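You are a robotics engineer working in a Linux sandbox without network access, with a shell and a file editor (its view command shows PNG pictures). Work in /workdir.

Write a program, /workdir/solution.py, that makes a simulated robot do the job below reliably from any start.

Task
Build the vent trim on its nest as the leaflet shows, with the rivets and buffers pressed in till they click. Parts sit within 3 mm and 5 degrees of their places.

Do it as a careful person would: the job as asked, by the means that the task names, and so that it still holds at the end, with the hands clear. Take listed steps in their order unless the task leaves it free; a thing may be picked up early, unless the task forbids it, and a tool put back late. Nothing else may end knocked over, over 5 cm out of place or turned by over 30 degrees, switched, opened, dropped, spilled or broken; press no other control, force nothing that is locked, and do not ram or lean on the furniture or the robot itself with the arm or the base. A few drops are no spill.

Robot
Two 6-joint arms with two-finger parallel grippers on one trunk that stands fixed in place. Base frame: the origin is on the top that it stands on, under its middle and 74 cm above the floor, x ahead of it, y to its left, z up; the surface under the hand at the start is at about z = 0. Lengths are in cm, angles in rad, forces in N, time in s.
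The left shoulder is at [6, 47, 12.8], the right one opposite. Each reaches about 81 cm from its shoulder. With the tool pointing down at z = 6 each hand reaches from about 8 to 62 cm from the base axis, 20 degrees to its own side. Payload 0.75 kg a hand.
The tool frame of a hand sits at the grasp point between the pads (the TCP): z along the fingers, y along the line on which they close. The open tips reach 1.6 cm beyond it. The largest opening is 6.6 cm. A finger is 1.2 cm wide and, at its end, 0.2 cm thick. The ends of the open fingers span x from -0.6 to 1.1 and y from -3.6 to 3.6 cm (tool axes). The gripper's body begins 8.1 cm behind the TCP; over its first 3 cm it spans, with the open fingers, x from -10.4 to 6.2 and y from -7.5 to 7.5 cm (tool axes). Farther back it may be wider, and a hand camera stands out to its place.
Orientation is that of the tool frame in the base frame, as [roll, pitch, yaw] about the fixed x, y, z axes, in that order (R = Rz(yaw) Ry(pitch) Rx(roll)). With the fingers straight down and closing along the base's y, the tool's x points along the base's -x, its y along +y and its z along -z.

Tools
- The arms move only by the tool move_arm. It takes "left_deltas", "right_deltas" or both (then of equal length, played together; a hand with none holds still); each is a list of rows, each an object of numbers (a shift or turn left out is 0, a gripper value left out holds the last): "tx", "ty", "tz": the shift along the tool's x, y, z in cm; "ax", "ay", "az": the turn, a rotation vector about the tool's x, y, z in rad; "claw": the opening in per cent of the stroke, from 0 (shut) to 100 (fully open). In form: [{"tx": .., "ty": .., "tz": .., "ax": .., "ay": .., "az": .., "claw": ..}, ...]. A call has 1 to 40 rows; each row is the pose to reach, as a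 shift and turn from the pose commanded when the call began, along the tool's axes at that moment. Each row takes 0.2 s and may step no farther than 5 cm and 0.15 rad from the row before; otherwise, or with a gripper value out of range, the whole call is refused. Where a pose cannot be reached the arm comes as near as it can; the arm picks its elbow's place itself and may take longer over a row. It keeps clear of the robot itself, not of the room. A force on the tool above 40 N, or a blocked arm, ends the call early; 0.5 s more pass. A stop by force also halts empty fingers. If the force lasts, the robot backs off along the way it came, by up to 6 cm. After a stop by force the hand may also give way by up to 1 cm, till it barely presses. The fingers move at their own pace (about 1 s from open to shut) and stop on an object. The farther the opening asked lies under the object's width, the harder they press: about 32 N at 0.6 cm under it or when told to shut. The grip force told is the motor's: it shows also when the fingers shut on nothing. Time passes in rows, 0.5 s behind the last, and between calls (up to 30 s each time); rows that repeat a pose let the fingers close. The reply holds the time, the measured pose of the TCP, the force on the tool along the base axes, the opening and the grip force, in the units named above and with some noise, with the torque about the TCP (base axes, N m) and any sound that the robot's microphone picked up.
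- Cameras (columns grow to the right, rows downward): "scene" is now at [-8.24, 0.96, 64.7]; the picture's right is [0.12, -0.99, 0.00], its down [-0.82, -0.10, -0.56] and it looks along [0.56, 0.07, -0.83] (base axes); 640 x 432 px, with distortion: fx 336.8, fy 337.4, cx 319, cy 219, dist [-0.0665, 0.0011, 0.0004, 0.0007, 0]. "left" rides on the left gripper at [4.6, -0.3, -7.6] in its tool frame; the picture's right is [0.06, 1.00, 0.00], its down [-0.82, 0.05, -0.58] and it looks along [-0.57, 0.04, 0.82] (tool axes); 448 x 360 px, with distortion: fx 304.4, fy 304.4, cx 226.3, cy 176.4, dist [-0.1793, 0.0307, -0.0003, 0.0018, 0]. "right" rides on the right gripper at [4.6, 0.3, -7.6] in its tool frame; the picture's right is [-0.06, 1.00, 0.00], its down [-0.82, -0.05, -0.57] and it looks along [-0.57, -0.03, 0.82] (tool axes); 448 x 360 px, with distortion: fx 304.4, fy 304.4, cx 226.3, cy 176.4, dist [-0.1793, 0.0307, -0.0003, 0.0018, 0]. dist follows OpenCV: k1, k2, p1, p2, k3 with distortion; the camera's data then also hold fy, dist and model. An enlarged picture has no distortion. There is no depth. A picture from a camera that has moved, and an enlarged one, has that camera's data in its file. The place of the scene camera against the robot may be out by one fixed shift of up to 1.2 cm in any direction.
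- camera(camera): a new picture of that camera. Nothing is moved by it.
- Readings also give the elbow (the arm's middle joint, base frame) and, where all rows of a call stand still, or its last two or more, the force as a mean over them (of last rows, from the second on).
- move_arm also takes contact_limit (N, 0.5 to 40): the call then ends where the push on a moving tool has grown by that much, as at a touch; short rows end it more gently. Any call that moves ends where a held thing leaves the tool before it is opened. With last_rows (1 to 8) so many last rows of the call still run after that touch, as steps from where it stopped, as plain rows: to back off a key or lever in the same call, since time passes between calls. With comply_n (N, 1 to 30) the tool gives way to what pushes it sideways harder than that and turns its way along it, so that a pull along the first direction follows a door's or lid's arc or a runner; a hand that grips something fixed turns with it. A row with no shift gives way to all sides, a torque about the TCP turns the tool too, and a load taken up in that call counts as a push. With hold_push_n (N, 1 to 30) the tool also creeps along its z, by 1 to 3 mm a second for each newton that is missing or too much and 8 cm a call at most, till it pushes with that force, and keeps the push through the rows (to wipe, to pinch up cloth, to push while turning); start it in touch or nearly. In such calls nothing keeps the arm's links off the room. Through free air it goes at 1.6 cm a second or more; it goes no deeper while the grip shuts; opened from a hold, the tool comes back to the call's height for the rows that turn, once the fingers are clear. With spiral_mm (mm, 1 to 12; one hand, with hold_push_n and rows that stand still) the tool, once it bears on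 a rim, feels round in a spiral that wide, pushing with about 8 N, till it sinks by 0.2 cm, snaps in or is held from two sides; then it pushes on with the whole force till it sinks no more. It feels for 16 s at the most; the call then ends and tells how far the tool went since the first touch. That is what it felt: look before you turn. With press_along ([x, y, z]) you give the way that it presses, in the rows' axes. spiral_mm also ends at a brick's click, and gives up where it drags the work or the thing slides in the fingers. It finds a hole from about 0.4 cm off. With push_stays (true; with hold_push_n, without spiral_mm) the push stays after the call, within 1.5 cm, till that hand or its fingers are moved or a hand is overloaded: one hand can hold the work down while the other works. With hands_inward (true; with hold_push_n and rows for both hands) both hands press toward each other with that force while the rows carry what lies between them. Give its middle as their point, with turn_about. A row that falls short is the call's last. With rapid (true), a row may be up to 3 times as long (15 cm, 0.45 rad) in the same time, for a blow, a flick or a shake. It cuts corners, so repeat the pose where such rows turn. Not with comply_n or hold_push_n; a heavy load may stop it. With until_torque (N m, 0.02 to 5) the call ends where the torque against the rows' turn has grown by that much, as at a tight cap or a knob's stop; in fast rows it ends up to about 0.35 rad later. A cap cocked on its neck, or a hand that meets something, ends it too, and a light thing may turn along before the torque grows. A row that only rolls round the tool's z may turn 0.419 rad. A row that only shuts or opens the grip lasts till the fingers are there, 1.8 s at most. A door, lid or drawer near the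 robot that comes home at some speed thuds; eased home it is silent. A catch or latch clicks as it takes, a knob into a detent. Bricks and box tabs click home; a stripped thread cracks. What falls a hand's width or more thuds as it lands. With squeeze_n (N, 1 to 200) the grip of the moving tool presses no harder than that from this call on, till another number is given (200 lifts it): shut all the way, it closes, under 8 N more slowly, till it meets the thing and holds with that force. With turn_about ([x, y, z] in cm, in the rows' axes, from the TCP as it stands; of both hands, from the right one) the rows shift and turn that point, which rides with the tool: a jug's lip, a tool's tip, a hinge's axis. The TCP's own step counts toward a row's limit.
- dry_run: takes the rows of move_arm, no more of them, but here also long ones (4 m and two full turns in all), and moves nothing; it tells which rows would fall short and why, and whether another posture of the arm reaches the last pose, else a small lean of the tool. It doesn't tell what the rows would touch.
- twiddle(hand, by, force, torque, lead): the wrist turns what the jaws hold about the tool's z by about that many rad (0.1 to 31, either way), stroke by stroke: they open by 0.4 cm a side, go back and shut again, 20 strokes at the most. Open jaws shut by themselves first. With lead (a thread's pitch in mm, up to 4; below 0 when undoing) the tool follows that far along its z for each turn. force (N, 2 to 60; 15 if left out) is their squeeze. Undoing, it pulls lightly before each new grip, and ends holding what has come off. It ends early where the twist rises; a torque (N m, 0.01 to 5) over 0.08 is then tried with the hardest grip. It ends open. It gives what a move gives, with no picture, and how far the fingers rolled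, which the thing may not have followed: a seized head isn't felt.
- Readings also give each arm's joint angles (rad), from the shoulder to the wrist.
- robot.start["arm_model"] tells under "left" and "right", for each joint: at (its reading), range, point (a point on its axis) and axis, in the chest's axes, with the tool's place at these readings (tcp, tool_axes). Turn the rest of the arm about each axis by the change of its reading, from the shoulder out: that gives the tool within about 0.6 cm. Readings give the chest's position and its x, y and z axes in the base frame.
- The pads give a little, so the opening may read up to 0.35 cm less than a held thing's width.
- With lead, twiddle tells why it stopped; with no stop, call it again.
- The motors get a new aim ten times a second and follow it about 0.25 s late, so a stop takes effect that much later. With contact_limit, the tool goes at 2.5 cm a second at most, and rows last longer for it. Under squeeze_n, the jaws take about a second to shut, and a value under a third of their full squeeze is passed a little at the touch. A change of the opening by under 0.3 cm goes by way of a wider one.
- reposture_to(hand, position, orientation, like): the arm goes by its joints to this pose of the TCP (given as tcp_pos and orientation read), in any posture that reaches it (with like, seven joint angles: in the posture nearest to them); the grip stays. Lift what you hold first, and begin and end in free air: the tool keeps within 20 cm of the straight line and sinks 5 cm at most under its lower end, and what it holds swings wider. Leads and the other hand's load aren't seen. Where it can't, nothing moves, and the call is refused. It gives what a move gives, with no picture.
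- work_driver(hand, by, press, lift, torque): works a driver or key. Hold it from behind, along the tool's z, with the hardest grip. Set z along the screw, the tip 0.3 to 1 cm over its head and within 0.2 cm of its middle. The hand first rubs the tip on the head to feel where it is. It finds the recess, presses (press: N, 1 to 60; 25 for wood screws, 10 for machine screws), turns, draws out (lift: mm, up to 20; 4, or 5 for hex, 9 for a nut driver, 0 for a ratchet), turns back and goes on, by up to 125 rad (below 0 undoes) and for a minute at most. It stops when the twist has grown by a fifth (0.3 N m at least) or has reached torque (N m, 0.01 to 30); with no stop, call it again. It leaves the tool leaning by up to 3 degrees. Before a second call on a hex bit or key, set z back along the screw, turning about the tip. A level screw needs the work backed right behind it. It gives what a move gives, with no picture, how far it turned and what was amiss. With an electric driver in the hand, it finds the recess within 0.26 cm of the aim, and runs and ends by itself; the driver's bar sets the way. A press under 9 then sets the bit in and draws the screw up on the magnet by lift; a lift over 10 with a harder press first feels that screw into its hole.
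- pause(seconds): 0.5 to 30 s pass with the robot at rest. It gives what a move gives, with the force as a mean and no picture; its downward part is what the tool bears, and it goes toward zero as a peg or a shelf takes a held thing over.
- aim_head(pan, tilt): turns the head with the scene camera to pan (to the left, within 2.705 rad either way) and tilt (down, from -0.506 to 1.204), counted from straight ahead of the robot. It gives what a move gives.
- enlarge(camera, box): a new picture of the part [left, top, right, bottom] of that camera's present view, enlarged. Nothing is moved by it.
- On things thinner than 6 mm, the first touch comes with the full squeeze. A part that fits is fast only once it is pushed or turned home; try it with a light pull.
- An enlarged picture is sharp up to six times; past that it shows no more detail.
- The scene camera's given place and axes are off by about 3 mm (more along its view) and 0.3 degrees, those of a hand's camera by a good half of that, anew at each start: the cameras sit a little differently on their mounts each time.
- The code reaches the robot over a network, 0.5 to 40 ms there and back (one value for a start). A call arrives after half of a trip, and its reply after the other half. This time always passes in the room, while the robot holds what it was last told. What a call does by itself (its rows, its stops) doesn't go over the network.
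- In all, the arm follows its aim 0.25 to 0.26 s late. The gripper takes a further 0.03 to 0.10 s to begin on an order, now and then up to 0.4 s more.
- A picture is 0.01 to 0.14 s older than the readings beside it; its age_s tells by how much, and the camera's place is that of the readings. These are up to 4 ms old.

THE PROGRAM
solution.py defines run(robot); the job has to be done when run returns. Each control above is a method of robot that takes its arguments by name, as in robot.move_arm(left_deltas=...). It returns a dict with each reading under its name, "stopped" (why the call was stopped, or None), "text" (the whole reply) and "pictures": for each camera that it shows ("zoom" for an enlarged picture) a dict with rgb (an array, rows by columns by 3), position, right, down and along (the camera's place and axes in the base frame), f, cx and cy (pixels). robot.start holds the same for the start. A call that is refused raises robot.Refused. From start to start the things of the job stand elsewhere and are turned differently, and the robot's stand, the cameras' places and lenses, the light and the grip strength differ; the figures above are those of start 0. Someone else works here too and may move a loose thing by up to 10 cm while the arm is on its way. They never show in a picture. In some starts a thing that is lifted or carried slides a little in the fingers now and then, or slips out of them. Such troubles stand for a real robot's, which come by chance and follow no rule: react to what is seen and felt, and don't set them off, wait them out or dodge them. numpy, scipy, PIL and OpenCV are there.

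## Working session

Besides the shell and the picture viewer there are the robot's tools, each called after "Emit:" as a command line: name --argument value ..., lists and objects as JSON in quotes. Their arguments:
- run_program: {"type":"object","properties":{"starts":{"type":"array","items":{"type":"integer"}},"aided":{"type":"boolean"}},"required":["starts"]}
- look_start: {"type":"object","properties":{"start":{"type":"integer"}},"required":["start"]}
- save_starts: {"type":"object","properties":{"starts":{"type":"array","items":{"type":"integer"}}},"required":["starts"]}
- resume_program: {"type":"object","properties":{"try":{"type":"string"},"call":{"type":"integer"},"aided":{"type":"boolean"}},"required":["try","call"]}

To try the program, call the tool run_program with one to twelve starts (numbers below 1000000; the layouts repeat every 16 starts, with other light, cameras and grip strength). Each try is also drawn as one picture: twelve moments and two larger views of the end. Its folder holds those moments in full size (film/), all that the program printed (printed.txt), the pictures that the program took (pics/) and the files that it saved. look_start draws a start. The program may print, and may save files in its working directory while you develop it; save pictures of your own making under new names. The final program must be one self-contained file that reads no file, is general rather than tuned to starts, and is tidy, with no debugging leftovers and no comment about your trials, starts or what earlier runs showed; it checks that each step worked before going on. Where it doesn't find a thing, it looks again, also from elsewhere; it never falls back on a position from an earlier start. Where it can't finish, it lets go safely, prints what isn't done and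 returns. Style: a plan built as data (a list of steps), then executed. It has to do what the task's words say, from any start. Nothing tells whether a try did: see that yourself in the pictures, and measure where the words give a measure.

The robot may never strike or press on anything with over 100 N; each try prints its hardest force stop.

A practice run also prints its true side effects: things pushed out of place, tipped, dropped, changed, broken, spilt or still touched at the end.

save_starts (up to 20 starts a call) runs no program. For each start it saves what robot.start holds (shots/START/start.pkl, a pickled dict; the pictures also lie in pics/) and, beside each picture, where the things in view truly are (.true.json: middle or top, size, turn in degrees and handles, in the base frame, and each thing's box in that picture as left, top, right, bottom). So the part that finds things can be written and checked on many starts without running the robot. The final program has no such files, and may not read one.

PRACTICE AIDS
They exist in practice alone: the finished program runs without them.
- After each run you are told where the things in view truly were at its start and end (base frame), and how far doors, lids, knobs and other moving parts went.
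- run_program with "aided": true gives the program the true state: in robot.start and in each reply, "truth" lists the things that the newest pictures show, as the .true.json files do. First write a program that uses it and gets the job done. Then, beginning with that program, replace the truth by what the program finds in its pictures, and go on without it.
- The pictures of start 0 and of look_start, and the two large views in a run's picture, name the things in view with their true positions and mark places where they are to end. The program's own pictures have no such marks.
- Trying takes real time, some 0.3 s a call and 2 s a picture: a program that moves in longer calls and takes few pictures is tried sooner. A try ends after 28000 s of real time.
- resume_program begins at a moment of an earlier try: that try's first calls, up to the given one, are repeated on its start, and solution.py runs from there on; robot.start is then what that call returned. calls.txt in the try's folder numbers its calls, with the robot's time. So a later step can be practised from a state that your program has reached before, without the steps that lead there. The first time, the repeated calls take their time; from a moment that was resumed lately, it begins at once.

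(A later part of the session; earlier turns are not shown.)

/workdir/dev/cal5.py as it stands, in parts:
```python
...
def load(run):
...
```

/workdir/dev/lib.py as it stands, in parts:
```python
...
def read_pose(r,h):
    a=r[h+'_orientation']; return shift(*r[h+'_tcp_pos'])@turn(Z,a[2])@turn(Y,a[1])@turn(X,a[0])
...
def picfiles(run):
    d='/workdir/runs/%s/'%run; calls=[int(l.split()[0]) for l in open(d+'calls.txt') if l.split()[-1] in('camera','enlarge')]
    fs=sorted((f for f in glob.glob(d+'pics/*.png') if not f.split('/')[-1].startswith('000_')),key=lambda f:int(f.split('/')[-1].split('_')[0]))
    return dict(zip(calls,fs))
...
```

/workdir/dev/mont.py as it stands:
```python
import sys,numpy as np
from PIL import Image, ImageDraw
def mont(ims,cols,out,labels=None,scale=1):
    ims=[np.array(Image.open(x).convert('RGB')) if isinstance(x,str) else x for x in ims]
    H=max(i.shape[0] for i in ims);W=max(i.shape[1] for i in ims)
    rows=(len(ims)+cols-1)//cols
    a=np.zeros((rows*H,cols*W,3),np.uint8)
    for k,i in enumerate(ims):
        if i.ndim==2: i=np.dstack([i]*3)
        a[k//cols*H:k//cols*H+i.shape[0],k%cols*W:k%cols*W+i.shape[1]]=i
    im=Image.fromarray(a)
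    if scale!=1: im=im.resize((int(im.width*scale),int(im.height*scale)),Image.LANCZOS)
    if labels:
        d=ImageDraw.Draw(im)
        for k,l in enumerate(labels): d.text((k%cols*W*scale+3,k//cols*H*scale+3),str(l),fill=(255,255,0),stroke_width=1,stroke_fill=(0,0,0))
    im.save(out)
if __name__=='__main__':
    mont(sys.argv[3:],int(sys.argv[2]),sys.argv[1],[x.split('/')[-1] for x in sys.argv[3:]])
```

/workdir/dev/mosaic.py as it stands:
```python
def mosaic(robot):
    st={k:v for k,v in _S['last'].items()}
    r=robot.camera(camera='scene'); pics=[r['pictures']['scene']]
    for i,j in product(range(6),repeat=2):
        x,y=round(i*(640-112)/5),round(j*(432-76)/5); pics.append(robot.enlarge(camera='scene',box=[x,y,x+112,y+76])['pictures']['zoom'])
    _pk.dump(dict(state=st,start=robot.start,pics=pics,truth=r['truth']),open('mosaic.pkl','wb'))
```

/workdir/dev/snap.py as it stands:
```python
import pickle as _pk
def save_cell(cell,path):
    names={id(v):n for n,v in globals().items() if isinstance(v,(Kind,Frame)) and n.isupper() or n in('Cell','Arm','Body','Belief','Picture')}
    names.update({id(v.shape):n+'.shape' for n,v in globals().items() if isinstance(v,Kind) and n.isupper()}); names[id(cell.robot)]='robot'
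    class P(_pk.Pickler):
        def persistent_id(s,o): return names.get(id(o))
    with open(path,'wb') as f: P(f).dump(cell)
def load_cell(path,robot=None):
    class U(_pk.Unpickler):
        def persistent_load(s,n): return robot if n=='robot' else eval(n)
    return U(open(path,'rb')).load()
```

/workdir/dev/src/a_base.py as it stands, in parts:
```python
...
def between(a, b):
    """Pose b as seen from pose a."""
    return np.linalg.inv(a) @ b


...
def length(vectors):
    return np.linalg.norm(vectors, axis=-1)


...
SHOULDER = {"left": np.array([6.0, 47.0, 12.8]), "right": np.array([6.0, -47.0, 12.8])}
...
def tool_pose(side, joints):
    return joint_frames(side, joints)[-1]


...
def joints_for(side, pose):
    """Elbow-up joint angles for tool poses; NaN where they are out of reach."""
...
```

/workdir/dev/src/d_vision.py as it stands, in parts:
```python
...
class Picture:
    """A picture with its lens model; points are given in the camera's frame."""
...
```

```bash
cd /workdir/dev; export OMP_NUM_THREADS=1 OPENBLAS_NUM_THREADS=1; sed -n '287,296p' ../runs/016_start39/calls.txt; awk -F'[[ ]' '$2>=284 && $2<=292' ../runs/016_start39/out.txt | cut -c1-180; cat > /tmp/c.py <<'EOF'
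import sys; sys.path.insert(0,'/workdir/dev')
from lib import *
for run in ('016_start39','016_start41'):
    D=pickle.load(open('/workdir/runs/%s/dbg.pkl'%run,'rb')); st=pickle.load(open('/workdir/runs/%s/mosaic.pkl'%run,'rb'))['start']
    seat={h:between(read_pose(st,h),Picture(st['pictures'][h]).read_pose) for h in SHOULDER}; R=[]
    for c,f in picfiles(run).items():
        j=json.load(open(f[:-4]+'.json'))
        if j['position'][2]>55 or c<10: continue
        P=Picture(dict(j,rgb=np.zeros((2,2,3)))).read_pose; mv=[m for m in D['moves'] if m['call']<c][-1]; h=mv['side']
        if length((tool_pose(h,mv['q'])@seat[h]-P)[:3,3])>3: continue
        d=(joints_for(h,P@np.linalg.inv(seat[h]))-mv['q'])*1e3; R.append(d)
        if np.abs(d[:3]).max()>2: print(run,c,mv['call'],h,d.round(1),'miss',((mv['q']-mv['want'])*1e3).round(1))
    print(np.std(R,0),len(R)); print([(m['friction']*1e3).round(1) for m in D['moves'][-1:]],(D['moves'][-1]['sag']*1e3).round(1))
EOF
python3 /tmp/c.py
```

```text
287 407.1 s enlarge
288 407.9 s camera
289 413.9 s move_arm
290 413.9 s camera
291 414.1 s enlarge
292 414.7 s camera
293 416.4 s move_arm
294 417.3 s move_arm
295 419.5 s move_arm
296 419.5 s enlarge
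[284 403/442]    see l carrier1 sup 0.78 seen 37 chi 1.3 d [-0.02  0.    0.  ] [37.14 11.02  1.24] tilt 0.2 yaw -90.1 | err [-0.06  0.02  0.04] tilt 0
[284 403/442]    see l short vane17 sup 0.66 seen 40 chi 1.5 LOOSE d [-0.09  0.03  0.18] [36.19  5.05  5.4 ] tilt 1.0 yaw 89.8 | err [-0.02  0.15  0.14] tilt 1
[285 407/444]   move l 5 to [36.27  5.02  3.08] lean 4 miss [-0.1  -0.18 -0.07] 4.6 mrad F [ 1.7 -2.9  0. ] w 1.3
[286 407/445]    see l carrier1 sup 0.68 seen 24 chi 2.9 d [-0.03  0.01  0.01] [37.14 11.02  1.24] tilt 0.2 yaw -90.1 | err [-0.06  0.02  0.04] tilt 0
[287 407/445]    see r carrier1 sup 0.81 seen 99 chi 1.7 d [ 0.   -0.01 -0.01] [37.14 11.02  1.24] tilt 0.2 yaw -90.1 | err [-0.06  0.02  0.04] tilt 0
[287 407/446]    see r short vane17 sup 0.62 seen 30 chi 11.3 d [-0.02 -0.03 -0.27] [35.94  4.95  2.5 ] tilt 1.1 yaw 89.9 | err [-0.04  0.15  0.04] tilt 1
[288 407/447]    see l carrier1 sup 0.71 seen 24 chi 1.3 d [-0.02  0.01  0.  ] [37.14 11.02  1.24] tilt 0.2 yaw -90.1 | err [-0.06  0.02  0.04] tilt 0
[288 407/447]    see l short vane17 sup 0.57 seen 39 chi 0.4 d [-0.01 -0.01  0.01] [35.94  4.95  2.51] tilt 1.2 yaw 89.9 | err [-0.04  0.15  0.05] tilt 1
[288 407/447]   misfit short vane 0.40 0.38
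[289 414/454]   move l 22 to [36.3   5.03  2.2 ] lean 5 miss [0.16 0.01 0.1 ] 7.0 mrad F [-0.7  1.3 -0.8] w 1.3
[290 414/455]    see l carrier1 sup 0.56 seen 33 chi 2.7 d [-0.02  0.01 -0.01] [37.14 11.02  1.24] tilt 0.2 yaw -90.1 | err [-0.06  0.02  0.04] tilt 0
[291 414/456]    see r carrier1 sup 0.75 seen 99 chi 1.8 d [-0.02  0.01 -0.  ] [37.14 11.02  1.24] tilt 0.2 yaw -90.1 | err [-0.06  0.02  0.04] tilt 0
[291 414/456]    see r short vane17 sup 0.70 seen 24 chi 3.2 d [ 0.13 -0.02  0.01] [36.35  5.13  1.86] tilt 0.7 yaw 89.9 | err [ 0.04  0.02 -0.  ] tilt 0
[292 414/458]    see l carrier1 sup 0.58 seen 34 chi 2.2 d [-0.02  0.01 -0.  ] [37.14 11.02  1.24] tilt 0.2 yaw -90.1 | err [-0.06  0.02  0.04] tilt 0
[292 414/458]    see l short vane17 sup 0.57 seen 40 chi 0.7 LOOSE d [-0.1   0.02  0.04] [36.24  5.15  1.91] tilt 0.3 yaw 89.7 | err [-0.06  0.05  0.05] tilt 0
[292 414/458]   misfit short vane 0.18 0.20
016_start39 27 26 left [ 2.9 -7.9  6.9 -2.3  3.9  3.6] miss [-6.1  1.3 -5.2  6.9  1.6 -6. ]
016_start39 29 28 left [ 4.  -5.9 10.4 -0.5  0.2  5.3] miss [-1.7  4.3 -9.4 -2.1  1.8  0.5]
016_start39 31 30 left [-3.5  3.6 -3.7 -0.3  0.2 -4. ] miss [ 2.7  6.8 -3.5 -1.6 -0.2 -1.5]
016_start39 33 32 left [-1.9 -1.8  2.6  0.2 -2.1 -2.2] miss [ -2.2  -0.3 -14.2   1.4  15.4   1.5]
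016_start39 37 36 left [  0.6 -16.4  29.1  -3.9 -11.7  -2.5] miss [ 0.1 -2.4  1.5 -0.9  3.  -2.6]
016_start39 39 38 left [ 0.3 -7.4  8.2 -4.  -2.2  2.6] miss [ 1.1 -0.8 -5.3  2.3  2.9  2.3]
016_start39 42 41 right [ 0.3  5.  -9.2  1.   5.6 -3.3] miss [ 2.5  0.7 -3.9  0.8 -3.9 -2.7]
016_start39 44 43 right [  0.3   8.4 -13.8  -2.2   8.1   1.1] miss [-0.2  4.5 -6.4 -2.3  6.7  1.3]
016_start39 46 45 right [-1.6  2.1 -3.6  1.8  3.5 -1.4] miss [ -1.6   1.9  -2.    6.   -2.4 -10.9]
016_start39 48 47 right [-0.7  3.2 -6.   0.5  4.4 -0.7] miss [ 1.   2.1 -0.4 -0.9 -0.1  0.7]
016_start39 52 51 right [ 0.9  2.6 -5.4 -1.   2.7  2.5] miss [ 0.9 -2.2  1.4 -5.7  2.   5.4]
016_start39 54 53 right [ 0.3  1.3 -2.7  0.7  2.6  1. ] miss [ -0.7   5.3 -13.6   1.9  11.3  -0.7]
016_start39 94 93 left [ 1.6 -5.7  5.7 -1.3  0.9  3. ] miss [ 1.5  0.8  1.1 -2.6 -0.4  0.2]
016_start39 96 95 left [ 3.3 -4.1  5.7 -2.5 -1.1  4.5] miss [-1.7 -1.7  1.3 -0.7 -2.9 -0.2]
016_start39 99 98 left [ 1.9 -5.3  6.2 -1.8 -1.   3.6] miss [ 0.8 -1.7  0.1 -2.3  1.6  4.7]
016_start39 102 101 left [ 2.7 -5.8  5.8 -1.8  2.   4.8] miss [ 0.3  3.3  4.5  3.2 -7.9 -3. ]
016_start39 104 103 left [-4.9 -3.   3.2 -1.3 -2.  -5.5] miss [ 0.3  2.6  1.7  1.3  3.7 -0.3]
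016_start39 107 103 left [-5.  -3.1  3.3 -1.2 -2.3 -5.5] miss [ 0.3  2.6  1.7  1.3  3.7 -0.3]
016_start39 109 108 left [-4.2 -2.2  2.9 -1.7 -1.7 -4.6] miss [ 3.1 -0.   2.6  2.  -3.9  1.5]
016_start39 112 108 left [-4.3 -2.3  2.7 -1.3 -1.3 -5.3] miss [ 3.1 -0.   2.6  2.  -3.9  1.5]
016_start39 114 113 left [-4.5 -2.9  3.3 -0.6 -2.2 -3.3] miss [ 2.2 -3.1 -1.4 -3.2 -4.7  3. ]
016_start39 117 113 left [-4.6 -2.9  3.4 -0.6 -2.2 -3.3] miss [ 2.2 -3.1 -1.4 -3.2 -4.7  3. ]
016_start39 123 120 left [-4.3 -3.9  4.3 -3.9 -0.8 -3.3] miss [ 0.2 -3.6  4.   2.5 -2.4  1.1]
016_start39 126 125 right [-0.8  1.6 -2.3 -0.   0.8 -0.7] miss [-0.5 -6.7  0.8  0.1 -0.3 -2.6]
016_start39 128 127 right [-1.6  1.8 -2.2 -0.1  1.9 -1.7] miss [-1.8  0.8 -0.8  1.  -5.2 -3.3]
016_start39 130 129 right [-2.3  1.4 -1.8  1.   1.4 -3.5] miss [ 0.7 -0.8 -3.3 -2.9  5.8 -1.5]
016_start39 133 132 right [-1.3  1.8 -2.5  0.   2.1 -0.5] miss [-1.3  0.7  4.7 -0.9  2.6 -0. ]
016_start39 135 134 right [-0.7  3.9 -7.9  1.3  6.4 -1.6] miss [ 1.6 -8.4 14.8 -3.3 -3.2  1.3]
016_start39 141 138 right [-1.3  3.3 -6.5  1.   5.  -1.4] miss [ 0.7  1.9  1.5 -0.3 -2.6  4.5]
016_start39 144 143 left [ 0.5 -3.   4.9 -0.8 -2.6  0.7] miss [ 4.3  0.3 -2.9 -3.2  2.9  5.6]
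016_start39 146 145 left [ 0.7 -2.1  3.3 -0.1 -1.   0.2] miss [ 1.1 -1.5  1.8  0.1 -2.8  3.3]
016_start39 149 148 left [ 0.6 -1.5  2.5  0.1 -0.2 -0.5] miss [ 3.2  0.3  1.1 -2.2 -1.8  4.8]
016_start39 173 170 left [-0.7 -1.2  2.4  0.4 -3.  -0.5] miss [ 0.9 -0.3 -2.4 -1.7  2.5 -0.7]
016_start39 176 175 right [-1.9  2.  -4.1 -1.2  2.6 -1.1] miss [-1.8 -4.   4.3  3.3 -0.3 -1.8]
016_start39 178 177 right [-1.4  2.  -3.  -1.1  2.4 -1.5] miss [-1.8  2.5 -3.2 -0.2 -0.   2.3]
016_start39 180 179 right [-0.5  2.2 -3.9 -1.5  3.2 -0.7] miss [-0.5 -2.4  3.2  2.8 -1.6 -0.4]
016_start39 183 182 right [-0.6  1.4 -3.  -0.9  1.7 -0.5] miss [-0.3  2.7  1.2 -1.7 -0.8 -2.3]
016_start39 185 184 right [ -1.   12.6 -26.    3.9  13.   -9.1] miss [-0.7 -4.1 11.3 -0.8 -4.6  2.9]
016_start39 187 184 right [ -1.   12.4 -25.9   3.9  12.8  -9.1] miss [-0.7 -4.1 11.3 -0.8 -4.6  2.9]
016_start39 189 188 right [ -0.4   8.2 -18.    2.8  10.2  -7.7] miss [-1.2  2.7 -2.1  1.3 -0.9  1. ]
016_start39 191 188 right [ -0.4   8.3 -18.    2.7  10.2  -7.6] miss [-1.2  2.7 -2.1  1.3 -0.9  1. ]
016_start39 193 192 right [ -0.6   8.3 -18.3   5.1   9.7  -8. ] miss [ 0.3 -0.4  1.9 -4.   0.8  4.6]
016_start39 195 192 right [ -0.4   7.9 -17.5   5.   10.   -7.7] miss [ 0.3 -0.4  1.9 -4.   0.8  4.6]
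016_start39 200 198 right [ -0.3   9.8 -20.3   2.5   8.2  -7.4] miss [ -0.1 -10.8   4.8   1.4   3.2   1.2]
016_start39 206 205 left [-4.8 -0.9  0.4 -0.4 -3.1 -4. ] miss [ 1.3 -3.9  2.8  1.9 -0.7  0.3]
016_start39 208 207 left [-4.3 -0.1 -2.7  0.2 -0.1 -4.7] miss [ 3.9 -2.3 -2.2 -3.3  7.1  3.1]
016_start39 213 212 left [-3.9  0.2 -1.4 -0.5 -0.4 -2.5] miss [ 2.   0.3 -1.1 -1.6  1.4  1.5]
016_start39 216 215 left [-4.5  0.6 -2.5  1.2 -1.  -5.1] miss [ 0.7 -0.7  0.2 -3.8 -2.9 -3.9]
016_start39 239 238 left [ 0.3  0.6 -2.1 -1.2  2.5  0.7] miss [-0.2 -2.3  4.9  1.8  1.4  2.4]
016_start39 253 252 left [-0.3 -1.1  2.  -0.5 -1.6 -1.1] miss [ 0.9  3.6 -3.8 -0.9 -0.8  4.4]
016_start39 256 252 left [-0.2 -1.5  2.6 -0.6 -1.8 -1. ] miss [ 0.9  3.6 -3.8 -0.9 -0.8  4.4]
016_start39 282 281 left [ -2.6  -9.7  16.9  -2.2 -10.2  -2.1] miss [-0.5  0.1 -2.4 -3.2  3.2  1.4]
016_start39 284 281 left [ -2.3  -9.4  16.1  -2.1 -12.9  -2.1] miss [-0.5  0.1 -2.4 -3.2  3.2  1.4]
016_start39 286 285 left [ -0.9 -10.5  17.6  -4.4  -7.7   0.7] miss [-3.9  0.7  1.6  0.9 -6.6 -4.2]
016_start39 288 285 left [ -0.8 -10.9  17.9  -4.3  -7.6   0.6] miss [-3.9  0.7  1.6  0.9 -6.6 -4.2]
016_start39 290 289 left [-2.1 -9.1 15.2 -2.7 -5.5 -1.5] miss [ 1.5 -2.2  0.8  3.3 -4.2 -2.7]
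016_start39 292 289 left [-2.3 -9.4 15.3 -2.5 -5.1 -1.6] miss [ 1.5 -2.2  0.8  3.3 -4.2 -2.7]
016_start39 298 295 left [ -2.1 -10.7  17.   -2.6  -8.9  -1.3] miss [ 0.2 -0.  -1.6  0.9  3.   2. ]
016_start39 300 299 left [-2.1 -9.6 16.4 -3.1 -7.3 -0.1] miss [ 2.5 -4.5  4.   0.8 -3.6  0.4]
016_start39 302 301 left [ -1.6 -10.4  18.3  -3.4  -9.5   0.3] miss [-0.4  1.7 -6.2  0.3  7.  -1.2]
016_start39 306 305 left [-1.9 -9.3 17.  -3.6 -9.   0. ] miss [-1.   0.8 -0.8 -1.4 -0.8  0.8]
016_start39 309 308 left [-2.5 -8.8 14.9 -3.2 -4.5 -0. ] miss [ 0.7  3.  -1.7  2.4 -1.6 -6.8]
016_start39 311 310 left [ -1.8 -13.2  22.6  -2.5 -10.9  -3. ] miss [-0.6  2.2 -4.1 -1.5  3.8 -1.5]
016_start39 313 310 left [ -1.7 -12.9  21.7  -2.5 -10.6  -3. ] miss [-0.6  2.2 -4.1 -1.5  3.8 -1.5]
016_start39 315 314 left [ -1.4 -11.4  19.2  -4.   -7.2  -1.1] miss [ 0.3  1.6 -3.5  0.6  3.2 -3.1]
016_start39 317 314 left [ -1.4 -11.5  19.   -4.   -7.   -1.2] miss [ 0.3  1.6 -3.5  0.6  3.2 -3.1]
016_start39 319 318 left [ -2.  -11.8  20.1  -3.3 -10.1  -0.2] miss [ 2.  -0.2 -0.4  1.9 -6.5 -1.9]
016_start39 321 318 left [ -2.1 -11.9  20.   -3.1  -9.8  -0.3] miss [ 2.  -0.2 -0.4  1.9 -6.5 -1.9]
016_start39 327 324 left [ -1.9 -12.4  20.6  -2.7 -10.3  -0.9] miss [-0.  -2.4  4.2  2.1 -3.6  3.4]
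016_start39 329 328 left [ 0.6 -7.2  9.5 -3.1 -1.7  1.4] miss [-2.7 -0.  -2.4 -0.4  4.  -3.1]
016_start39 331 330 left [ 0.3 -5.6  7.9 -2.2 -1.4  1.2] miss [-0.3  0.3 -1.4  0.9 -0.3 -4. ]
016_start39 333 332 left [ 0.7 -6.5  9.3 -2.3 -1.7  1.3] miss [-1.   2.2 -1.2 -3.  -0.7  4.2]
016_start39 336 335 left [-0.1 -6.9 10.7 -4.  -2.2  1.3] miss [ 0.7  2.   0.3  0.8  2.7 -2.3]
016_start39 338 337 left [-4.1 -4.1  4.5 -1.5 -3.2 -3.3] miss [ 2.8 -3.4  7.7 -3.1  2.2  5.7]
016_start39 341 337 left [-4.  -4.   3.9 -1.4 -3.2 -3.3] miss [ 2.8 -3.4  7.7 -3.1  2.2  5.7]
016_start39 343 342 left [-4.8 -3.1  4.1  0.8 -2.6 -5.4] miss [ 3.8 -3.8  6.1 -2.3 -7.4  2.9]
016_start39 346 342 left [-4.9 -3.   3.8  1.4 -0.3 -5.5] miss [ 3.8 -3.8  6.1 -2.3 -7.4  2.9]
016_start39 348 347 left [-4.7 -3.5  4.6 -0.9 -4.  -4.5] miss [ 2.6 -1.4 -1.5 -0.3  1.4  0.4]
016_start39 351 347 left [-4.8 -3.6  4.4 -0.6 -3.6 -4.6] miss [ 2.6 -1.4 -1.5 -0.3  1.4  0.4]
016_start39 357 354 left [-4.6 -2.6  2.9 -2.7 -1.8 -3.8] miss [ 0.2 -1.6  5.2  3.  -5.3 -5.8]
016_start39 359 358 left [ 1.7 -4.7  9.9 -1.1 -3.1  3.5] miss [-0.2  0.4 -6.9  1.9  7.9 -3. ]
016_start39 361 360 left [ 2.1 -4.4  9.4 -1.8 -3.1  3.5] miss [-0.9  0.9 -3.5 -0.9 -2.3 -1.4]
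016_start39 363 362 left [ 2.  -6.9 12.7 -1.6 -5.7  2.4] miss [-1.4  0.7 -0.2 -0.1  0.2 -0.7]
016_start39 366 365 left [ 1.5 -6.7 13.  -0.6 -5.7  2. ] miss [ 1.5  5.  10.5 -1.7 -9.9 -0.4]
016_start39 368 367 left [ 2.4 -6.3 10.  -1.4 -3.1  3.8] miss [ 0.4  3.6 -6.2  1.9 -3.2  1.2]
016_start39 371 367 left [ 2.4 -6.4 10.2 -1.5 -3.5  3.7] miss [ 0.4  3.6 -6.2  1.9 -3.2  1.2]
016_start39 373 372 left [ 1.9 -5.9 11.2 -3.8 -4.2  4.7] miss [ 1.6  1.  -1.9 -0.9 -1.1  1.4]
016_start39 376 372 left [ 1.9 -6.1 11.1 -3.8 -4.   4.8] miss [ 1.6  1.  -1.9 -0.9 -1.1  1.4]
016_start39 378 377 left [ 1.9 -4.   7.  -2.4 -1.   3.9] miss [-0.5 -4.4  3.1 -0.7 -7.   5.8]
016_start39 381 377 left [ 1.7 -4.1  6.6 -1.6 -0.2  3. ] miss [-0.5 -4.4  3.1 -0.7 -7.   5.8]
016_start39 387 384 left [ 2.5 -5.   9.2 -2.3 -2.   3.9] miss [ 0.2 -5.6  4.6  1.  -4.6  0.9]
016_start39 390 389 right [-3.4  1.3 -1.6  1.1  0.7 -4.3] miss [ 6.4  2.5 -2.4  0.7  0.7  1.6]
016_start39 392 391 right [-3.   1.  -1.8  1.5  1.2 -4.5] miss [ 0.4 -1.6  3.3 -2.5 -4.4  1.7]
016_start39 394 393 right [-3.7  2.  -3.7  1.3  1.8 -5.5] miss [ 0.6  1.1  0.   0.2  2.6 -1.4]
016_start39 397 396 right [-3.8  1.5 -2.5  1.8  0.7 -5.5] miss [ 0.4  1.6 -2.3  1.5  4.5  5.5]
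016_start39 413 411 right [-0.1 -0.3  4.1 -2.8 -2.7  5.3] miss [-0.9  3.7 -7.6 -1.1  3.2 -2.9]
016_start39 416 415 left [ -3.1 -11.8  18.6  -1.   -9.6  -4.2] miss [ 0.5 -5.6 -2.2 -1.1  9.1  0.8]
016_start39 417 415 left [ -3.2 -11.5  16.1  -0.9  -8.8  -4.3] miss [ 0.5 -5.6 -2.2 -1.1  9.1  0.8]
016_start39 431 428 left [ -3.1 -12.2  20.3  -1.6  -9.5  -1.9] miss [ 1.3 -6.  10.   2.2 -2.2  0.7]
016_start39 433 432 left [ -3.6 -14.2  26.4  -1.5 -12.3  -2.2] miss [ 1.2  2.9 -7.5 -1.1  1.1  0.1]
016_start39 434 432 left [ -3.5 -14.3  26.5  -1.6 -10.6  -2.1] miss [ 1.2  2.9 -7.5 -1.1  1.1  0.1]
016_start39 446 443 left [ -3.  -13.3  18.6  -2.5  -2.3  -3.2] miss [ 0.9 -3.   7.3 -0.2 -6.2 -0.6]
016_start39 448 447 left [ -3.1 -12.7  24.4  -2.  -13.7  -2.8] miss [ 0.8  0.4 -8.2  0.8  3.7 -0.3]
016_start39 449 447 left [ -3.1 -12.9  26.3  -2.  -16.9  -2.8] miss [ 0.8  0.4 -8.2  0.8  3.7 -0.3]
016_start39 462 459 left [ -3.1 -13.8  26.3  -1.6 -20.4  -2.3] miss [ 1.4 -1.  -5.5 -1.6  8.8 -1.7]
016_start39 464 463 left [ -3.1 -13.2  25.3  -1.3 -13.9  -1.9] miss [ 0.8  1.8 -3.8 -1.2 -1.5 -1.9]
016_start39 465 463 left [ -2.9 -13.2  26.7  -1.3 -15.8  -1.8] miss [ 0.8  1.8 -3.8 -1.2 -1.5 -1.9]
016_start39 478 475 left [ -2.1 -13.   19.3  -4.   -7.3  -1.3] miss [  1.    5.7 -10.7   0.3   7.   -1.1]
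016_start39 480 479 left [ -3.3 -15.1  26.9  -1.4 -11.8  -2.6] miss [  1.2  11.7 -18.3   1.3   9.9   0.4]
016_start39 481 479 left [ -3.3 -15.   26.6  -1.8 -11.   -2.6] miss [  1.2  11.7 -18.3   1.3   9.9   0.4]
016_start39 496 493 left [ -2.6 -13.   23.   -3.3 -11.3  -3. ] miss [ 1.  -0.1  5.9 -0.4 -8.7  1.6]
016_start39 498 497 left [ -2.9 -12.9  23.4  -2.4 -10.8  -2.5] miss [ 0.3  0.3 -4.2  1.2  7.  -0.2]
016_start39 499 497 left [ -2.7 -12.6  22.9  -2.3 -10.7  -2.4] miss [ 0.3  0.3 -4.2  1.2  7.  -0.2]
016_start39 511 508 left [ -3.  -14.1  24.4  -2.8  -6.   -1.8] miss [ 1.2  2.4 -3.9 -0.5 -3.4 -0.6]
016_start39 513 512 left [ -2.5 -14.8  27.9  -3.6 -14.5  -2.4] miss [  0.3   2.3 -21.5  -0.3  17.6  -0.9]
016_start39 514 512 left [ -2.4 -14.5  27.2  -3.6 -14.1  -2.3] miss [  0.3   2.3 -21.5  -0.3  17.6  -0.9]
016_start39 526 523 left [ -3.5 -11.8  22.3  -1.4 -12.2  -3.8] miss [ 1.5 -0.8  2.7 -2.6 -6.5  1.8]
016_start39 528 527 left [ -3.3 -14.2  25.4  -2.4 -12.8  -3.2] miss [ 0.5  2.9 -5.7  1.   5.3  2.1]
016_start39 529 527 left [ -3.3 -14.2  25.2  -2.4 -12.5  -3.2] miss [ 0.5  2.9 -5.7  1.   5.3  2.1]
016_start39 544 541 left [ -3.3 -12.8  22.4  -2.4 -12.2  -2.3] miss [ 1.6  2.8 -3.  -1.4  5.6  1.8]
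016_start39 546 545 left [ -2.8 -11.1  20.1  -3.5  -9.6  -3.3] miss [ 1.4  0.5  1.1 -0.1 -0.2  1.4]
016_start39 547 545 left [ -2.7 -11.3  20.5  -3.5 -10.   -3.3] miss [ 1.4  0.5  1.1 -0.1 -0.2  1.4]
016_start39 559 556 left [ -3.2 -14.9  27.3  -1.3 -14.   -3.1] miss [  0.9   9.6 -12.   -1.5   6.7   1. ]
016_start39 561 560 left [ -2.6 -14.5  26.6  -3.  -11.8  -3. ] miss [ -0.6   5.6 -15.8   2.5   8.1   0.9]
016_start39 562 560 left [ -2.6 -14.3  26.   -3.2  -9.9  -3. ] miss [ -0.6   5.6 -15.8   2.5   8.1   0.9]
016_start39 576 573 left [ -2.5 -13.1  23.8  -3.4 -12.8  -2.5] miss [ 0.5  7.2 -9.2  0.4  5.1  0.6]
016_start39 578 577 left [ -2.2 -14.2  26.2  -2.6 -14.3  -2. ] miss [ 0.4  2.8 -6.9  1.1 -0.7  2.2]
016_start39 579 577 left [ -2.2 -14.4  26.6  -2.6 -14.9  -1.9] miss [ 0.4  2.8 -6.9  1.1 -0.7  2.2]
016_start39 594 591 left [ -3.4 -14.2  23.9  -1.5 -11.7  -1.5] miss [ 1.5  6.7 -6.7  2.6  3.8 -2.3]
016_start39 596 595 left [ -3.  -13.7  28.1  -1.9 -17.   -3. ] miss [  0.8   8.6 -13.2  -0.9   7.1  -1.4]
016_start39 597 595 left [ -3.2 -13.   30.4  -1.5 -21.   -3.3] miss [  0.8   8.6 -13.2  -0.9   7.1  -1.4]
< truncated lines 158-198 >
....9  2.7 -6.  -0.7  4.6 -0.8] miss [-0.9 -1.   4.8 -1.6 -5.7  0.7]
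016_start41 162 161 right [-2.   3.2 -6.9  0.1  1.8 -3.1] miss [-0.1 -7.   6.4 -3.6 -4.2  3.1]
016_start41 164 161 right [-1.8  3.  -7.2  0.1  3.4 -3.1] miss [-0.1 -7.   6.4 -3.6 -4.2  3.1]
016_start41 167 166 right [-1.5  2.2 -4.7 -0.2 -0.3 -2.2] miss [ 1.  -2.8  3.5 -1.7 -3.5 -2.8]
016_start41 169 166 right [-1.6  1.9 -4.1 -0.2 -0.6 -2.2] miss [ 1.  -2.8  3.5 -1.7 -3.5 -2.8]
016_start41 171 170 right [-1.5  2.6 -5.8 -0.6  0.6 -1.9] miss [-0.9 -5.8 -5.7 -3.4  6.3  2.1]
016_start41 173 170 right [-1.5  2.6 -5.9 -0.7  0.6 -2. ] miss [-0.9 -5.8 -5.7 -3.4  6.3  2.1]
016_start41 176 175 right [-1.5  3.7 -7.1 -0.6  0.3 -2.1] miss [-0.5 -1.5  6.3  0.6  2.1 -0.7]
016_start41 178 175 right [-1.5  3.5 -7.1 -0.8  0.3 -2.1] miss [-0.5 -1.5  6.3  0.6  2.1 -0.7]
016_start41 180 179 right [-1.8  2.6 -5.4  0.1 -0.4 -2.6] miss [  1.7 -12.1   0.    3.2   1.7  -3.1]
016_start41 182 179 right [-1.7  2.5 -5.6 -0.2  0.1 -2.5] miss [  1.7 -12.1   0.    3.2   1.7  -3.1]
016_start41 187 186 right [-3.3 -0.3 -1.  -1.5 -0.3 -3. ] miss [-0.4  5.1 -3.7 -1.4 -2.9  0.4]
016_start41 193 190 right [-2.5 -0.5  0.3 -2.6 -1.2 -1.9] miss [-0.5 -1.2 -3.7  2.9  1.3 -1.5]
016_start41 195 194 right [-3.   0.4 -1.3 -1.7  0.4 -2.3] miss [ 0.3 -2.4 -1.4 -3.3 -0.1  0.2]
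016_start41 197 196 right [-2.5  0.2 -0.9 -1.8  0.8 -2.4] miss [ 2.4 -0.1  6.1 -3.5 -0.4  2.2]
016_start41 200 199 right [-2.8 -0.4  0.7 -2.1 -1.6 -2.8] miss [-0.   0.  -2.   2.5  0.6 -1. ]
016_start41 203 202 right [-3.  -0.7  0.5 -0.7 -0.1 -3.6] miss [ 0.5  4.4 -2.4 -3.7 -3.3  3.9]
016_start41 205 204 right [-0.1 -1.6  2.6  1.7 -0.9 -2.1] miss [-0.1 -1.8  4.8 -1.1 -0.2 -2.7]
016_start41 208 204 right [-0.1 -2.   2.3  1.7 -0.4 -1.9] miss [-0.1 -1.8  4.8 -1.1 -0.2 -2.7]
016_start41 224 221 right [ 0.5 -2.1  3.9  0.2 -2.3  0.3] miss [-0.   0.  -2.4  1.5 -0.3 -4.3]
016_start41 231 230 right [-2.3  0.1 -1.3  2.3  1.9 -5.6] miss [-1.6 -0.3  2.7  1.7 -1.1 -2.7]
016_start41 236 235 right [-2.   1.9 -4.2  0.5 -1.8 -3.6] miss [ 2.9 -0.5 -1.   0.1  7.1  4.7]
016_start41 238 235 right [-2.2  1.9 -4.5  0.6 -1.9 -3.8] miss [ 2.9 -0.5 -1.   0.1  7.1  4.7]
016_start41 240 239 right [-1.8  3.2 -5.8 -0.8 -0.5 -2.2] miss [ 0.1 -1.5 -0.8  1.9 -0.4  1.5]
016_start41 242 239 right [-1.8  3.1 -6.  -0.8 -0.1 -2.3] miss [ 0.1 -1.5 -0.8  1.9 -0.4  1.5]
016_start41 244 243 right [-1.9  2.6 -5.6 -0.1 -0.4 -2.3] miss [-2.9 -4.6 -0.1 -5.1 -1.9  0.5]
016_start41 246 243 right [-1.7  2.4 -5.4 -0.2  1.8 -2.3] miss [-2.9 -4.6 -0.1 -5.1 -1.9  0.5]
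016_start41 249 248 right [-2.5  2.3 -5.1  1.3 -0.4 -3.3] miss [ 3.2 -4.4  1.  -7.7 -1.1  3.3]
016_start41 251 248 right [-2.6  2.4 -5.6  1.4 -0.7 -3.4] miss [ 3.2 -4.4  1.  -7.7 -1.1  3.3]
016_start41 253 252 right [-1.4  3.4 -6.4 -1.5  0.8 -1.2] miss [-2.2 -9.6  9.4 -3.4 -6.5  0.1]
016_start41 255 252 right [-1.5  3.6 -6.9 -1.1  1.8 -1.5] miss [-2.2 -9.6  9.4 -3.4 -6.5  0.1]
016_start41 258 257 right [-0.9  2.6 -4.9 -0.7  0.  -1. ] miss [-0.2  0.9 -0.4 -2.6 -3.   1.8]
016_start41 260 257 right [-1.   2.6 -5.2 -0.7  0.2 -1.1] miss [-0.2  0.9 -0.4 -2.6 -3.   1.8]
016_start41 262 261 right [-1.5  2.3 -5.2 -0.   0.1 -2.6] miss [ 0.3 -5.6  6.9 -2.   0.8  2.3]
016_start41 264 261 right [-1.5  2.4 -5.2  0.4 -0.6 -2.6] miss [ 0.3 -5.6  6.9 -2.   0.8  2.3]
016_start41 270 267 right [-1.4  3.  -7.1 -0.2  2.8 -1.3] miss [  0.1   3.2 -10.5   1.6   7.2  -1.3]
016_start41 282 281 right [-2.4 -0.5 -0.4  0.1  1.4 -3.2] miss [ 0.7  0.5  2.4 -1.4 -4.7 -0.9]
016_start41 284 283 right [-1.8  4.5 -9.4 -0.5  2.7 -2.2] miss [  0.6 -11.4  12.9   2.9  -2.7  -0.4]
016_start41 286 283 right [-2.   4.3 -9.  -0.4  1.8 -2.3] miss [  0.6 -11.4  12.9   2.9  -2.7  -0.4]
016_start41 288 287 right [-1.6  3.3 -7.3 -1.3  1.6 -2.7] miss [ 1.4  4.7 -2.6  1.3 -0.6 -2.3]
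016_start41 290 287 right [-1.1  2.6 -2.8 -0.8 -2.1 -1.8] miss [ 1.4  4.7 -2.6  1.3 -0.6 -2.3]
016_start41 292 291 right [-1.6  2.9 -5.8  0.6 -0.1 -3.6] miss [-1.5 -0.5 -7.1 -6.8  2.7  0.2]
016_start41 294 291 right [-1.6  2.8 -5.6  0.7 -0.5 -3.6] miss [-1.5 -0.5 -7.1 -6.8  2.7  0.2]
016_start41 297 296 right [-1.5  4.9 -8.9  0.2  1.5 -2.9] miss [-1.5  2.5 -3.7 -0.3  6.5  0.7]
016_start41 299 296 right [-1.4  5.2 -9.8  0.1  1.9 -2.9] miss [-1.5  2.5 -3.7 -0.3  6.5  0.7]
016_start41 301 300 right [-1.3  4.4 -9.6 -0.1  3.7 -2.4] miss [-2.1 -4.4 -8.8 -1.9 10.4 -1.4]
016_start41 303 300 right [ -1.3   4.6 -10.   -0.1   4.3  -2.3] miss [-2.1 -4.4 -8.8 -1.9 10.4 -1.4]
016_start41 306 305 right [-1.6  4.3 -9.2 -1.1  2.2 -2.5] miss [ -1.3   7.8 -10.3   1.4   5.2  -2.2]
016_start41 308 305 right [-1.7  3.9 -8.4 -1.1  1.8 -2.5] miss [ -1.3   7.8 -10.3   1.4   5.2  -2.2]
016_start41 310 309 right [-1.7  4.3 -7.7  0.1  0.6 -2.6] miss [ 2.6 -4.7 -3.5 -2.2 10.9  1. ]
016_start41 312 309 right [-1.9  4.6 -8.5  0.8  1.1 -3. ] miss [ 2.6 -4.7 -3.5 -2.2 10.9  1. ]
016_start41 315 314 right [-1.5  3.7 -8.2 -0.7  1.5 -1.4] miss [-0.8  0.2  6.8 -1.3 -0.1 -0.5]
016_start41 317 314 right [-1.4  3.8 -8.8 -0.6  1.6 -1.4] miss [-0.8  0.2  6.8 -1.3 -0.1 -0.5]
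016_start41 319 318 right [ -1.8   6.3 -11.8  -0.5   3.4  -2.2] miss [ -0.4 -14.5   5.1  -1.9   2.2  -2.1]
016_start41 321 318 right [ -1.8   6.3 -11.7  -0.6   3.4  -2.1] miss [ -0.4 -14.5   5.1  -1.9   2.2  -2.1]
016_start41 324 323 right [ -2.2   5.8 -12.    0.4   3.4  -3.7] miss [ 1.   0.7 -5.7 -2.3  4.7  6. ]
016_start41 326 323 right [ -2.3   5.6 -11.7   0.4   2.   -3.8] miss [ 1.   0.7 -5.7 -2.3  4.7  6. ]
016_start41 328 327 right [-1.2  4.8 -9.  -0.3  2.  -2.4] miss [ 1.  -6.3  9.9  0.8 -2.1 -1.5]
016_start41 330 327 right [-1.2  4.8 -9.1 -0.3  2.1 -2.4] miss [ 1.  -6.3  9.9  0.8 -2.1 -1.5]
016_start41 336 333 right [-1.9  4.3 -8.5 -0.7 -0.3 -2.3] miss [ 0.4 -1.1  1.3 -0.2  0.6  0.4]
016_start41 338 337 right [-0.2  3.3 -7.  -0.8  1.6 -0.7] miss [-0.   3.5  2.3  2.  -2.4 -6.1]
016_start41 340 339 right [-0.6  2.6 -5.6 -0.2  0.8 -1.1] miss [ 0.1 -1.6  1.6 -0.4 -3.5  2.4]
016_start41 343 342 right [-1.2  3.7 -7.8  1.   0.  -2.4] miss [ 0.8  2.4 -3.8 -2.4  5.3  2. ]
016_start41 346 345 right [-0.9  2.9 -5.5 -0.6  0.4 -2. ] miss [-0.  -0.4  5.4  4.3 -0.  -3.4]
016_start41 348 347 right [-1.   3.3 -6.5 -0.7  0.3 -2. ] miss [ 0.3  0.7  5.   1.8 -0.  -0.9]
016_start41 350 347 right [-1.   3.1 -6.6 -0.6  0.5 -2.1] miss [ 0.3  0.7  5.   1.8 -0.  -0.9]
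016_start41 352 351 right [-1.2  2.6 -4.8 -1.1 -1.1 -1.6] miss [ 0.9  5.2 -7.3 -1.8  0.6 -1.7]
016_start41 354 351 right [-1.3  2.4 -4.4 -1.1 -1.1 -1.7] miss [ 0.9  5.2 -7.3 -1.8  0.6 -1.7]
016_start41 356 355 right [-1.7  2.  -4.3  0.4 -1.6 -2. ] miss [-0.5 -7.4  0.4 -6.  -0.2 -0.9]
016_start41 358 355 right [-1.8  1.7 -3.7  0.3 -2.1 -2. ] miss [-0.5 -7.4  0.4 -6.  -0.2 -0.9]
016_start41 361 360 right [-1.4  3.2 -6.6 -0.5  1.6 -0.8] miss [-2.5 -0.1 -1.8  1.2 -1.3  0.2]
016_start41 363 360 right [-1.4  2.9 -6.4 -0.5  1.4 -0.8] miss [-2.5 -0.1 -1.8  1.2 -1.3  0.2]
016_start41 365 364 right [-1.4  2.8 -5.5 -0.6  0.  -1.1] miss [ 3.1 -6.5  0.5 -3.5  7.9  4.6]
016_start41 367 364 right [-1.4  2.7 -5.4 -0.1  0.3 -1.2] miss [ 3.1 -6.5  0.5 -3.5  7.9  4.6]
016_start41 370 369 right [-1.9  3.1 -6.3  0.8  1.3 -1.8] miss [ 2.1 -0.9  1.3 -2.8  2.4  2.1]
016_start41 373 369 right [-2.1  2.8 -6.5  0.9  1.1 -2. ] miss [ 2.1 -0.9  1.3 -2.8  2.4  2.1]
016_start41 375 374 right [-1.7  3.  -5.5 -0.4 -0.4 -1.4] miss [-0.9 -5.2 -5.8 -5.5  8.   0. ]
016_start41 377 374 right [-1.9  2.6 -5.1 -0.3 -0.5 -1.5] miss [-0.9 -5.2 -5.8 -5.5  8.   0. ]
016_start41 380 379 right [-1.6  3.  -5.9 -0.3 -0.6 -3. ] miss [ 0.3 -8.   9.2 -3.5  0.5  4.7]
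016_start41 383 379 right [-1.6  3.  -6.2 -0.2 -1.1 -3.1] miss [ 0.3 -8.   9.2 -3.5  0.5  4.7]
016_start41 385 384 right [-1.5  3.5 -5.8 -1.6 -1.1 -1.5] miss [  0.4 -12.9  -1.4   1.7  10.   -2.3]
016_start41 388 384 right [-1.6  3.3 -5.6 -1.2 -1.1 -2.6] miss [  0.4 -12.9  -1.4   1.7  10.   -2.3]
016_start41 391 390 right [-1.6  2.6 -5.1 -1.4  0.  -0.5] miss [-1.1  4.1 -6.8  3.9  4.5 -5.5]
016_start41 394 390 right [-1.6  2.6 -4.9 -1.4 -0.3 -0.5] miss [-1.1  4.1 -6.8  3.9  4.5 -5.5]
016_start41 396 395 right [-2.1  2.7 -5.1  0.2  1.5 -2.9] miss [-0.2 -4.2  5.4  1.2 -0.8 -0.2]
016_start41 399 395 right [-1.7  2.7 -5.1 -0.1  1.4 -2.6] miss [-0.2 -4.2  5.4  1.2 -0.8 -0.2]
016_start41 405 402 right [-2.2  3.3 -6.3  0.4 -0.2 -3.8] miss [ 0.3 -2.5  5.2  0.1 -2.6 -0.4]
016_start41 408 407 left [ 4.  -2.9  5.1 -0.1 -3.7  3.3] miss [-1.8  5.  -9.1 -1.8 -2.9 -0.4]
016_start41 410 409 left [ 4.6 -2.3  3.5 -0.1 -1.3  4.4] miss [-2.4 -4.4  5.2  2.7 -5.5 -1.7]
016_start41 415 414 left [ 4.1 -2.4  3.5  0.8 -2.1  4.1] miss [-2.   0.5 -1.9 -0.3  2.5 -0. ]
016_start41 418 417 left [ 4.  -2.4  3.5 -0.2 -1.6  4. ] miss [ 0.1  0.6  0.2  0.  -2.3 -6.2]
016_start41 420 419 left [-3.5 -2.   3.4  2.  -1.1 -2.9] miss [ 3.8  5.9 -1.1  0.5  4.1 -1.9]
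016_start41 423 419 left [-3.6 -2.1  2.7  1.9  2.1 -2.9] miss [ 3.8  5.9 -1.1  0.5  4.1 -1.9]
016_start41 425 424 left [-3.7 -3.1  6.   1.3 -2.3 -2. ] miss [ 2.9  3.1 -5.1  0.6  7.9 -0.1]
016_start41 428 424 left [-3.8 -3.4  5.9  1.2 -4.5 -2. ] miss [ 2.9  3.1 -5.1  0.6  7.9 -0.1]
016_start41 430 429 left [-4.2 -2.8  4.4  3.2 -0.3 -4. ] miss [ 2.  -3.3  1.5 -1.9 -5.4  1.2]
016_start41 433 429 left [-4.1 -2.7  4.8  3.5 -1.4 -3.9] miss [ 2.  -3.3  1.5 -1.9 -5.4  1.2]
016_start41 439 436 left [-3.7 -3.6  5.9  2.4 -2.8 -2.7] miss [-0.1 -4.6  3.  -2.9  0.3  1.1]
016_start41 442 441 right [-3.   0.  -2.1 -3.2  0.9 -1.7] miss [-2.   6.1 -9.3  5.1  3.5 -5.4]
016_start41 444 443 right [-3.2 -0.7 -0.2 -3.  -1.2 -2.8] miss [ 2.7 -5.5  5.6 -5.5  0.1  9.4]
016_start41 447 446 right [-3.5  0.4 -1.1 -3.3 -0.9 -1.4] miss [-4.2 -2.6  2.5  4.2  0.2 -6.3]
016_start41 450 449 right [-3.  -0.3 -1.1 -2.5 -0.6 -1. ] miss [-0.5  4.8 -2.   0.6 -2.7 -3.1]
016_start41 452 451 right [ 0.8  2.6 -5.9  1.1  1.3  0.5] miss [-3.2  5.  -1.8 -1.4 -3.4  1. ]
016_start41 455 451 right [ 0.8  2.1 -4.6  1.2  0.7  0.5] miss [-3.2  5.  -1.8 -1.4 -3.4  1. ]
016_start41 457 456 right [ 0.4  2.  -4.8  2.5  1.6 -0.2] miss [ 0.2 -2.   4.4 -0.8 -0.1  2.5]
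016_start41 460 456 right [ 0.4  2.4 -5.9  2.6  2.  -0.1] miss [ 0.2 -2.   4.4 -0.8 -0.1  2.5]
016_start41 462 461 right [ 0.2  3.5 -8.3  0.8  3.3 -1. ] miss [-0.3 -3.1  6.5 -1.4 -6.1  4. ]
016_start41 465 461 right [ 0.1  3.1 -7.6  0.9  2.8 -1. ] miss [-0.3 -3.1  6.5 -1.4 -6.1  4. ]
016_start41 471 468 right [ 1.4  4.4 -8.8  0.1  2.4  0.8] miss [-0.6 -5.8  8.  -1.6 -4.  -2. ]
016_start41 482 481 right [-3.1  3.9 -2.6 -1.3  1.1 -2.5] miss [ 0.5 -3.1  7.6  2.1 -0.9 -3.5]
016_start41 485 481 right [-3.1  3.9 -3.3 -1.2  1.2 -2.5] miss [ 0.5 -3.1  7.6  2.1 -0.9 -3.5]
016_start41 487 486 right [-3.1  3.8 -3.8 -1.9  1.1 -1.1] miss [ 3.1 -3.2  4.1 -3.2 -5.   4.2]
016_start41 490 486 right [-3.1  3.6 -3.8 -1.9  1.2 -1.2] miss [ 3.1 -3.2  4.1 -3.2 -5.   4.2]
016_start41 492 491 right [-2.1  4.4 -4.3 -2.   0.7 -0.8] miss [ 0.9  0.2  3.7  3.   0.7 -5.6]
016_start41 495 491 right [-2.1  4.7 -4.9 -2.9  1.1 -0.8] miss [ 0.9  0.2  3.7  3.   0.7 -5.6]
016_start41 501 498 right [-2.5  4.1 -4.8 -2.7  0.8  0.1] miss [ 0.6  3.5  1.4  4.2 -4.1 -8.8]
016_start41 503 502 right [-1.8  4.8 -7.8  0.1  1.8 -3.6] miss [-2.  -2.   2.5 -4.3 -4.4  3.3]
016_start41 504 502 right [-1.8  4.5 -7.4  0.   2.1 -3.6] miss [-2.  -2.   2.5 -4.3 -4.4  3.3]
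016_start41 516 513 right [-2.1  4.6 -9.  -1.1  3.6 -2.6] miss [ 1.2 -4.2  6.4  0.3 -6.3  0.6]
016_start41 518 517 right [-2.1  4.2 -8.3 -0.2  1.5 -3.8] miss [ 2.  -3.8  1.3 -0.8  1.2  4.3]
016_start41 519 517 right [-2.1  4.2 -8.3 -0.2  1.5 -3.9] miss [ 2.  -3.8  1.3 -0.8  1.2  4.3]
016_start41 531 528 right [-1.1  3.3 -7.1 -1.2  1.5 -1.6] miss [ 0.2  2.4 -3.1 -0.2  4.6  0.5]
016_start41 533 532 right [-1.7  2.9 -5.1 -0.8 -0.9 -2.4] miss [ 2.9 -1.1 -3.1 -1.9 -2.5  3.5]
016_start41 534 532 right [-1.7  2.9 -5.1 -0.8 -0.9 -2.5] miss [ 2.9 -1.1 -3.1 -1.9 -2.5  3.5]
016_start41 549 546 right [-1.4  3.5 -5.4 -0.4 -0.6 -1.9] miss [ 0.3 -3.6  1.4 -1.3  4.4  4.8]
016_start41 551 550 right [-1.4  3.8 -6.7 -0.7  2.1 -2.6] miss [ 1.2 -4.3  4.4 -0.7 -1.2  5.5]
016_start41 552 550 right [-1.4  3.8 -6.5 -0.7  3.9 -2.5] miss [ 1.2 -4.3  4.4 -0.7 -1.2  5.5]
016_start41 565 562 right [-2.1  3.9 -6.3  0.7 -0.5 -3.2] miss [ 1.   2.  -6.4 -2.2  2.3  1.7]
016_start41 567 566 right [-1.8  3.  -5.5 -0.7 -0.9 -2.1] miss [ 1.4 -0.2  0.5  1.1 -0.6  1.1]
016_start41 568 566 right [-1.8  3.  -5.5 -0.7 -0.9 -2.1] miss [ 1.4 -0.2  0.5  1.1 -0.6  1.1]
016_start41 580 577 right [-0.8  4.2 -7.5 -2.3  0.1 -0.3] miss [-0.6 -3.7  9.   0.3 -5.9 -2.1]
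016_start41 582 581 right [-1.6  3.7 -6.6 -0.7 -0.5 -3.1] miss [ 1.4 -0.   0.3 -1.6  3.7  5.6]
016_start41 583 581 right [-1.6  3.6 -6.3 -0.7 -2.2 -3.1] miss [ 1.4 -0.   0.3 -1.6  3.7  5.6]
016_start41 598 595 right [-1.2  3.9 -7.9  0.2  2.1 -2.8] miss [-0.2 -6.4 11.1  1.5 -6.9 -1. ]
016_start41 600 599 right [-1.3  1.8 -4.1 -0.5 -0.9 -1.1] miss [ 0.6  1.2 -3.7 -0.9  6.9  0.6]
016_start41 601 599 right [-1.3  1.7 -4.2 -0.4 -0.7 -1.1] miss [ 0.6  1.2 -3.7 -0.9  6.9  0.6]
016_start41 615 612 right [-1.5  2.8 -6.1 -0.8  1.3 -1.4] miss [-0.  -5.9  5.   1.3 -2.7 -1.1]
016_start41 617 616 right [-1.4  2.5 -5.7 -1.1  0.3 -1.8] miss [ 2.   0.5 -3.   1.7 -1.9  0.7]
016_start41 618 616 right [-1.4  2.5 -5.7 -1.1  0.3 -1.8] miss [ 2.   0.5 -3.   1.7 -1.9  0.7]
016_start41 631 628 right [-2.2  2.8 -5.7  0.1 -0.2 -2.9] miss [ 0.3 -8.4 13.7  1.2 -5.2 -0.6]
016_start41 633 632 right [-1.8  2.7 -4.4 -0.6 -1.3 -1.5] miss [ 1.4 -2.5  3.6 -0.7  3.8  0.1]
016_start41 634 632 right [-1.8  2.7 -4.4 -0.5 -1.2 -1.5] miss [ 1.4 -2.5  3.6 -0.7  3.8  0.1]
016_start41 647 644 right [-1.7  2.6 -5.7 -0.2  0.1 -2.3] miss [ 0.5 -5.5  0.3 -0.4  4.1 -0.3]
016_start41 649 648 right [-1.9  3.1 -6.2 -0.4 -0.4 -2.7] miss [ 0.4 -3.8  3.9 -0.  -5.6 -0.1]
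016_start41 650 648 right [-1.8  3.1 -6.2 -0.5 -0.4 -2.7] miss [ 0.4 -3.8  3.9 -0.  -5.6 -0.1]
016_start41 665 662 right [-0.8  3.2 -6.8 -1.4  3.9 -1.2] miss [-0.1 -2.4  1.7 -0.5 -0.5 -0.7]
016_start41 667 666 right [-1.1  3.4 -6.7 -1.   1.5 -2. ] miss [-1.1  1.4  4.5  0.4 -8.9 -0.7]
016_start41 668 666 right [-1.   3.3 -6.4 -1.   1.6 -1.8] miss [-1.1  1.4  4.5  0.4 -8.9 -0.7]
016_start41 680 677 right [-1.4  2.2 -5.7 -0.3  3.6 -1.2] miss [ 1.  -4.   0.9 -0.2 -3.9 -1.7]
016_start41 682 681 right [-1.8  3.3 -6.4 -0.5  0.1 -3. ] miss [ 0.9  1.1  3.6 -0.7 -6.4  0.5]
016_start41 683 681 right [-1.7  3.1 -6.1 -0.5 -1.1 -2.9] miss [ 0.9  1.1  3.6 -0.7 -6.4  0.5]
016_start41 696 693 right [-2.   3.2 -6.1 -0.1  3.8 -2. ] miss [  0.6 -10.8  10.8  -1.4  -8.7   1.4]
016_start41 698 697 right [-1.4  4.4 -7.  -0.3  0.5 -1.9] miss [ 1.6 -6.7  7.2 -0.6 -9.2  3.8]
016_start41 699 697 right [-1.4  4.3 -6.9 -0.2  0.2 -1.9] miss [ 1.6 -6.7  7.2 -0.6 -9.2  3.8]
016_start41 712 709 right [-1.6  3.2 -8.1 -2.1  2.5 -2. ] miss [ 0.8 -6.2  5.3 -0.8 -1.4  0.3]
[1.779 2.914 4.901 1.37  1.797 1.966] 209
[array([5.1, 4.5, 6.3, 3.2, 2.5, 3.1])] [ -6.2   5.7  -9.2   2.3   3.5 -10. ]
```

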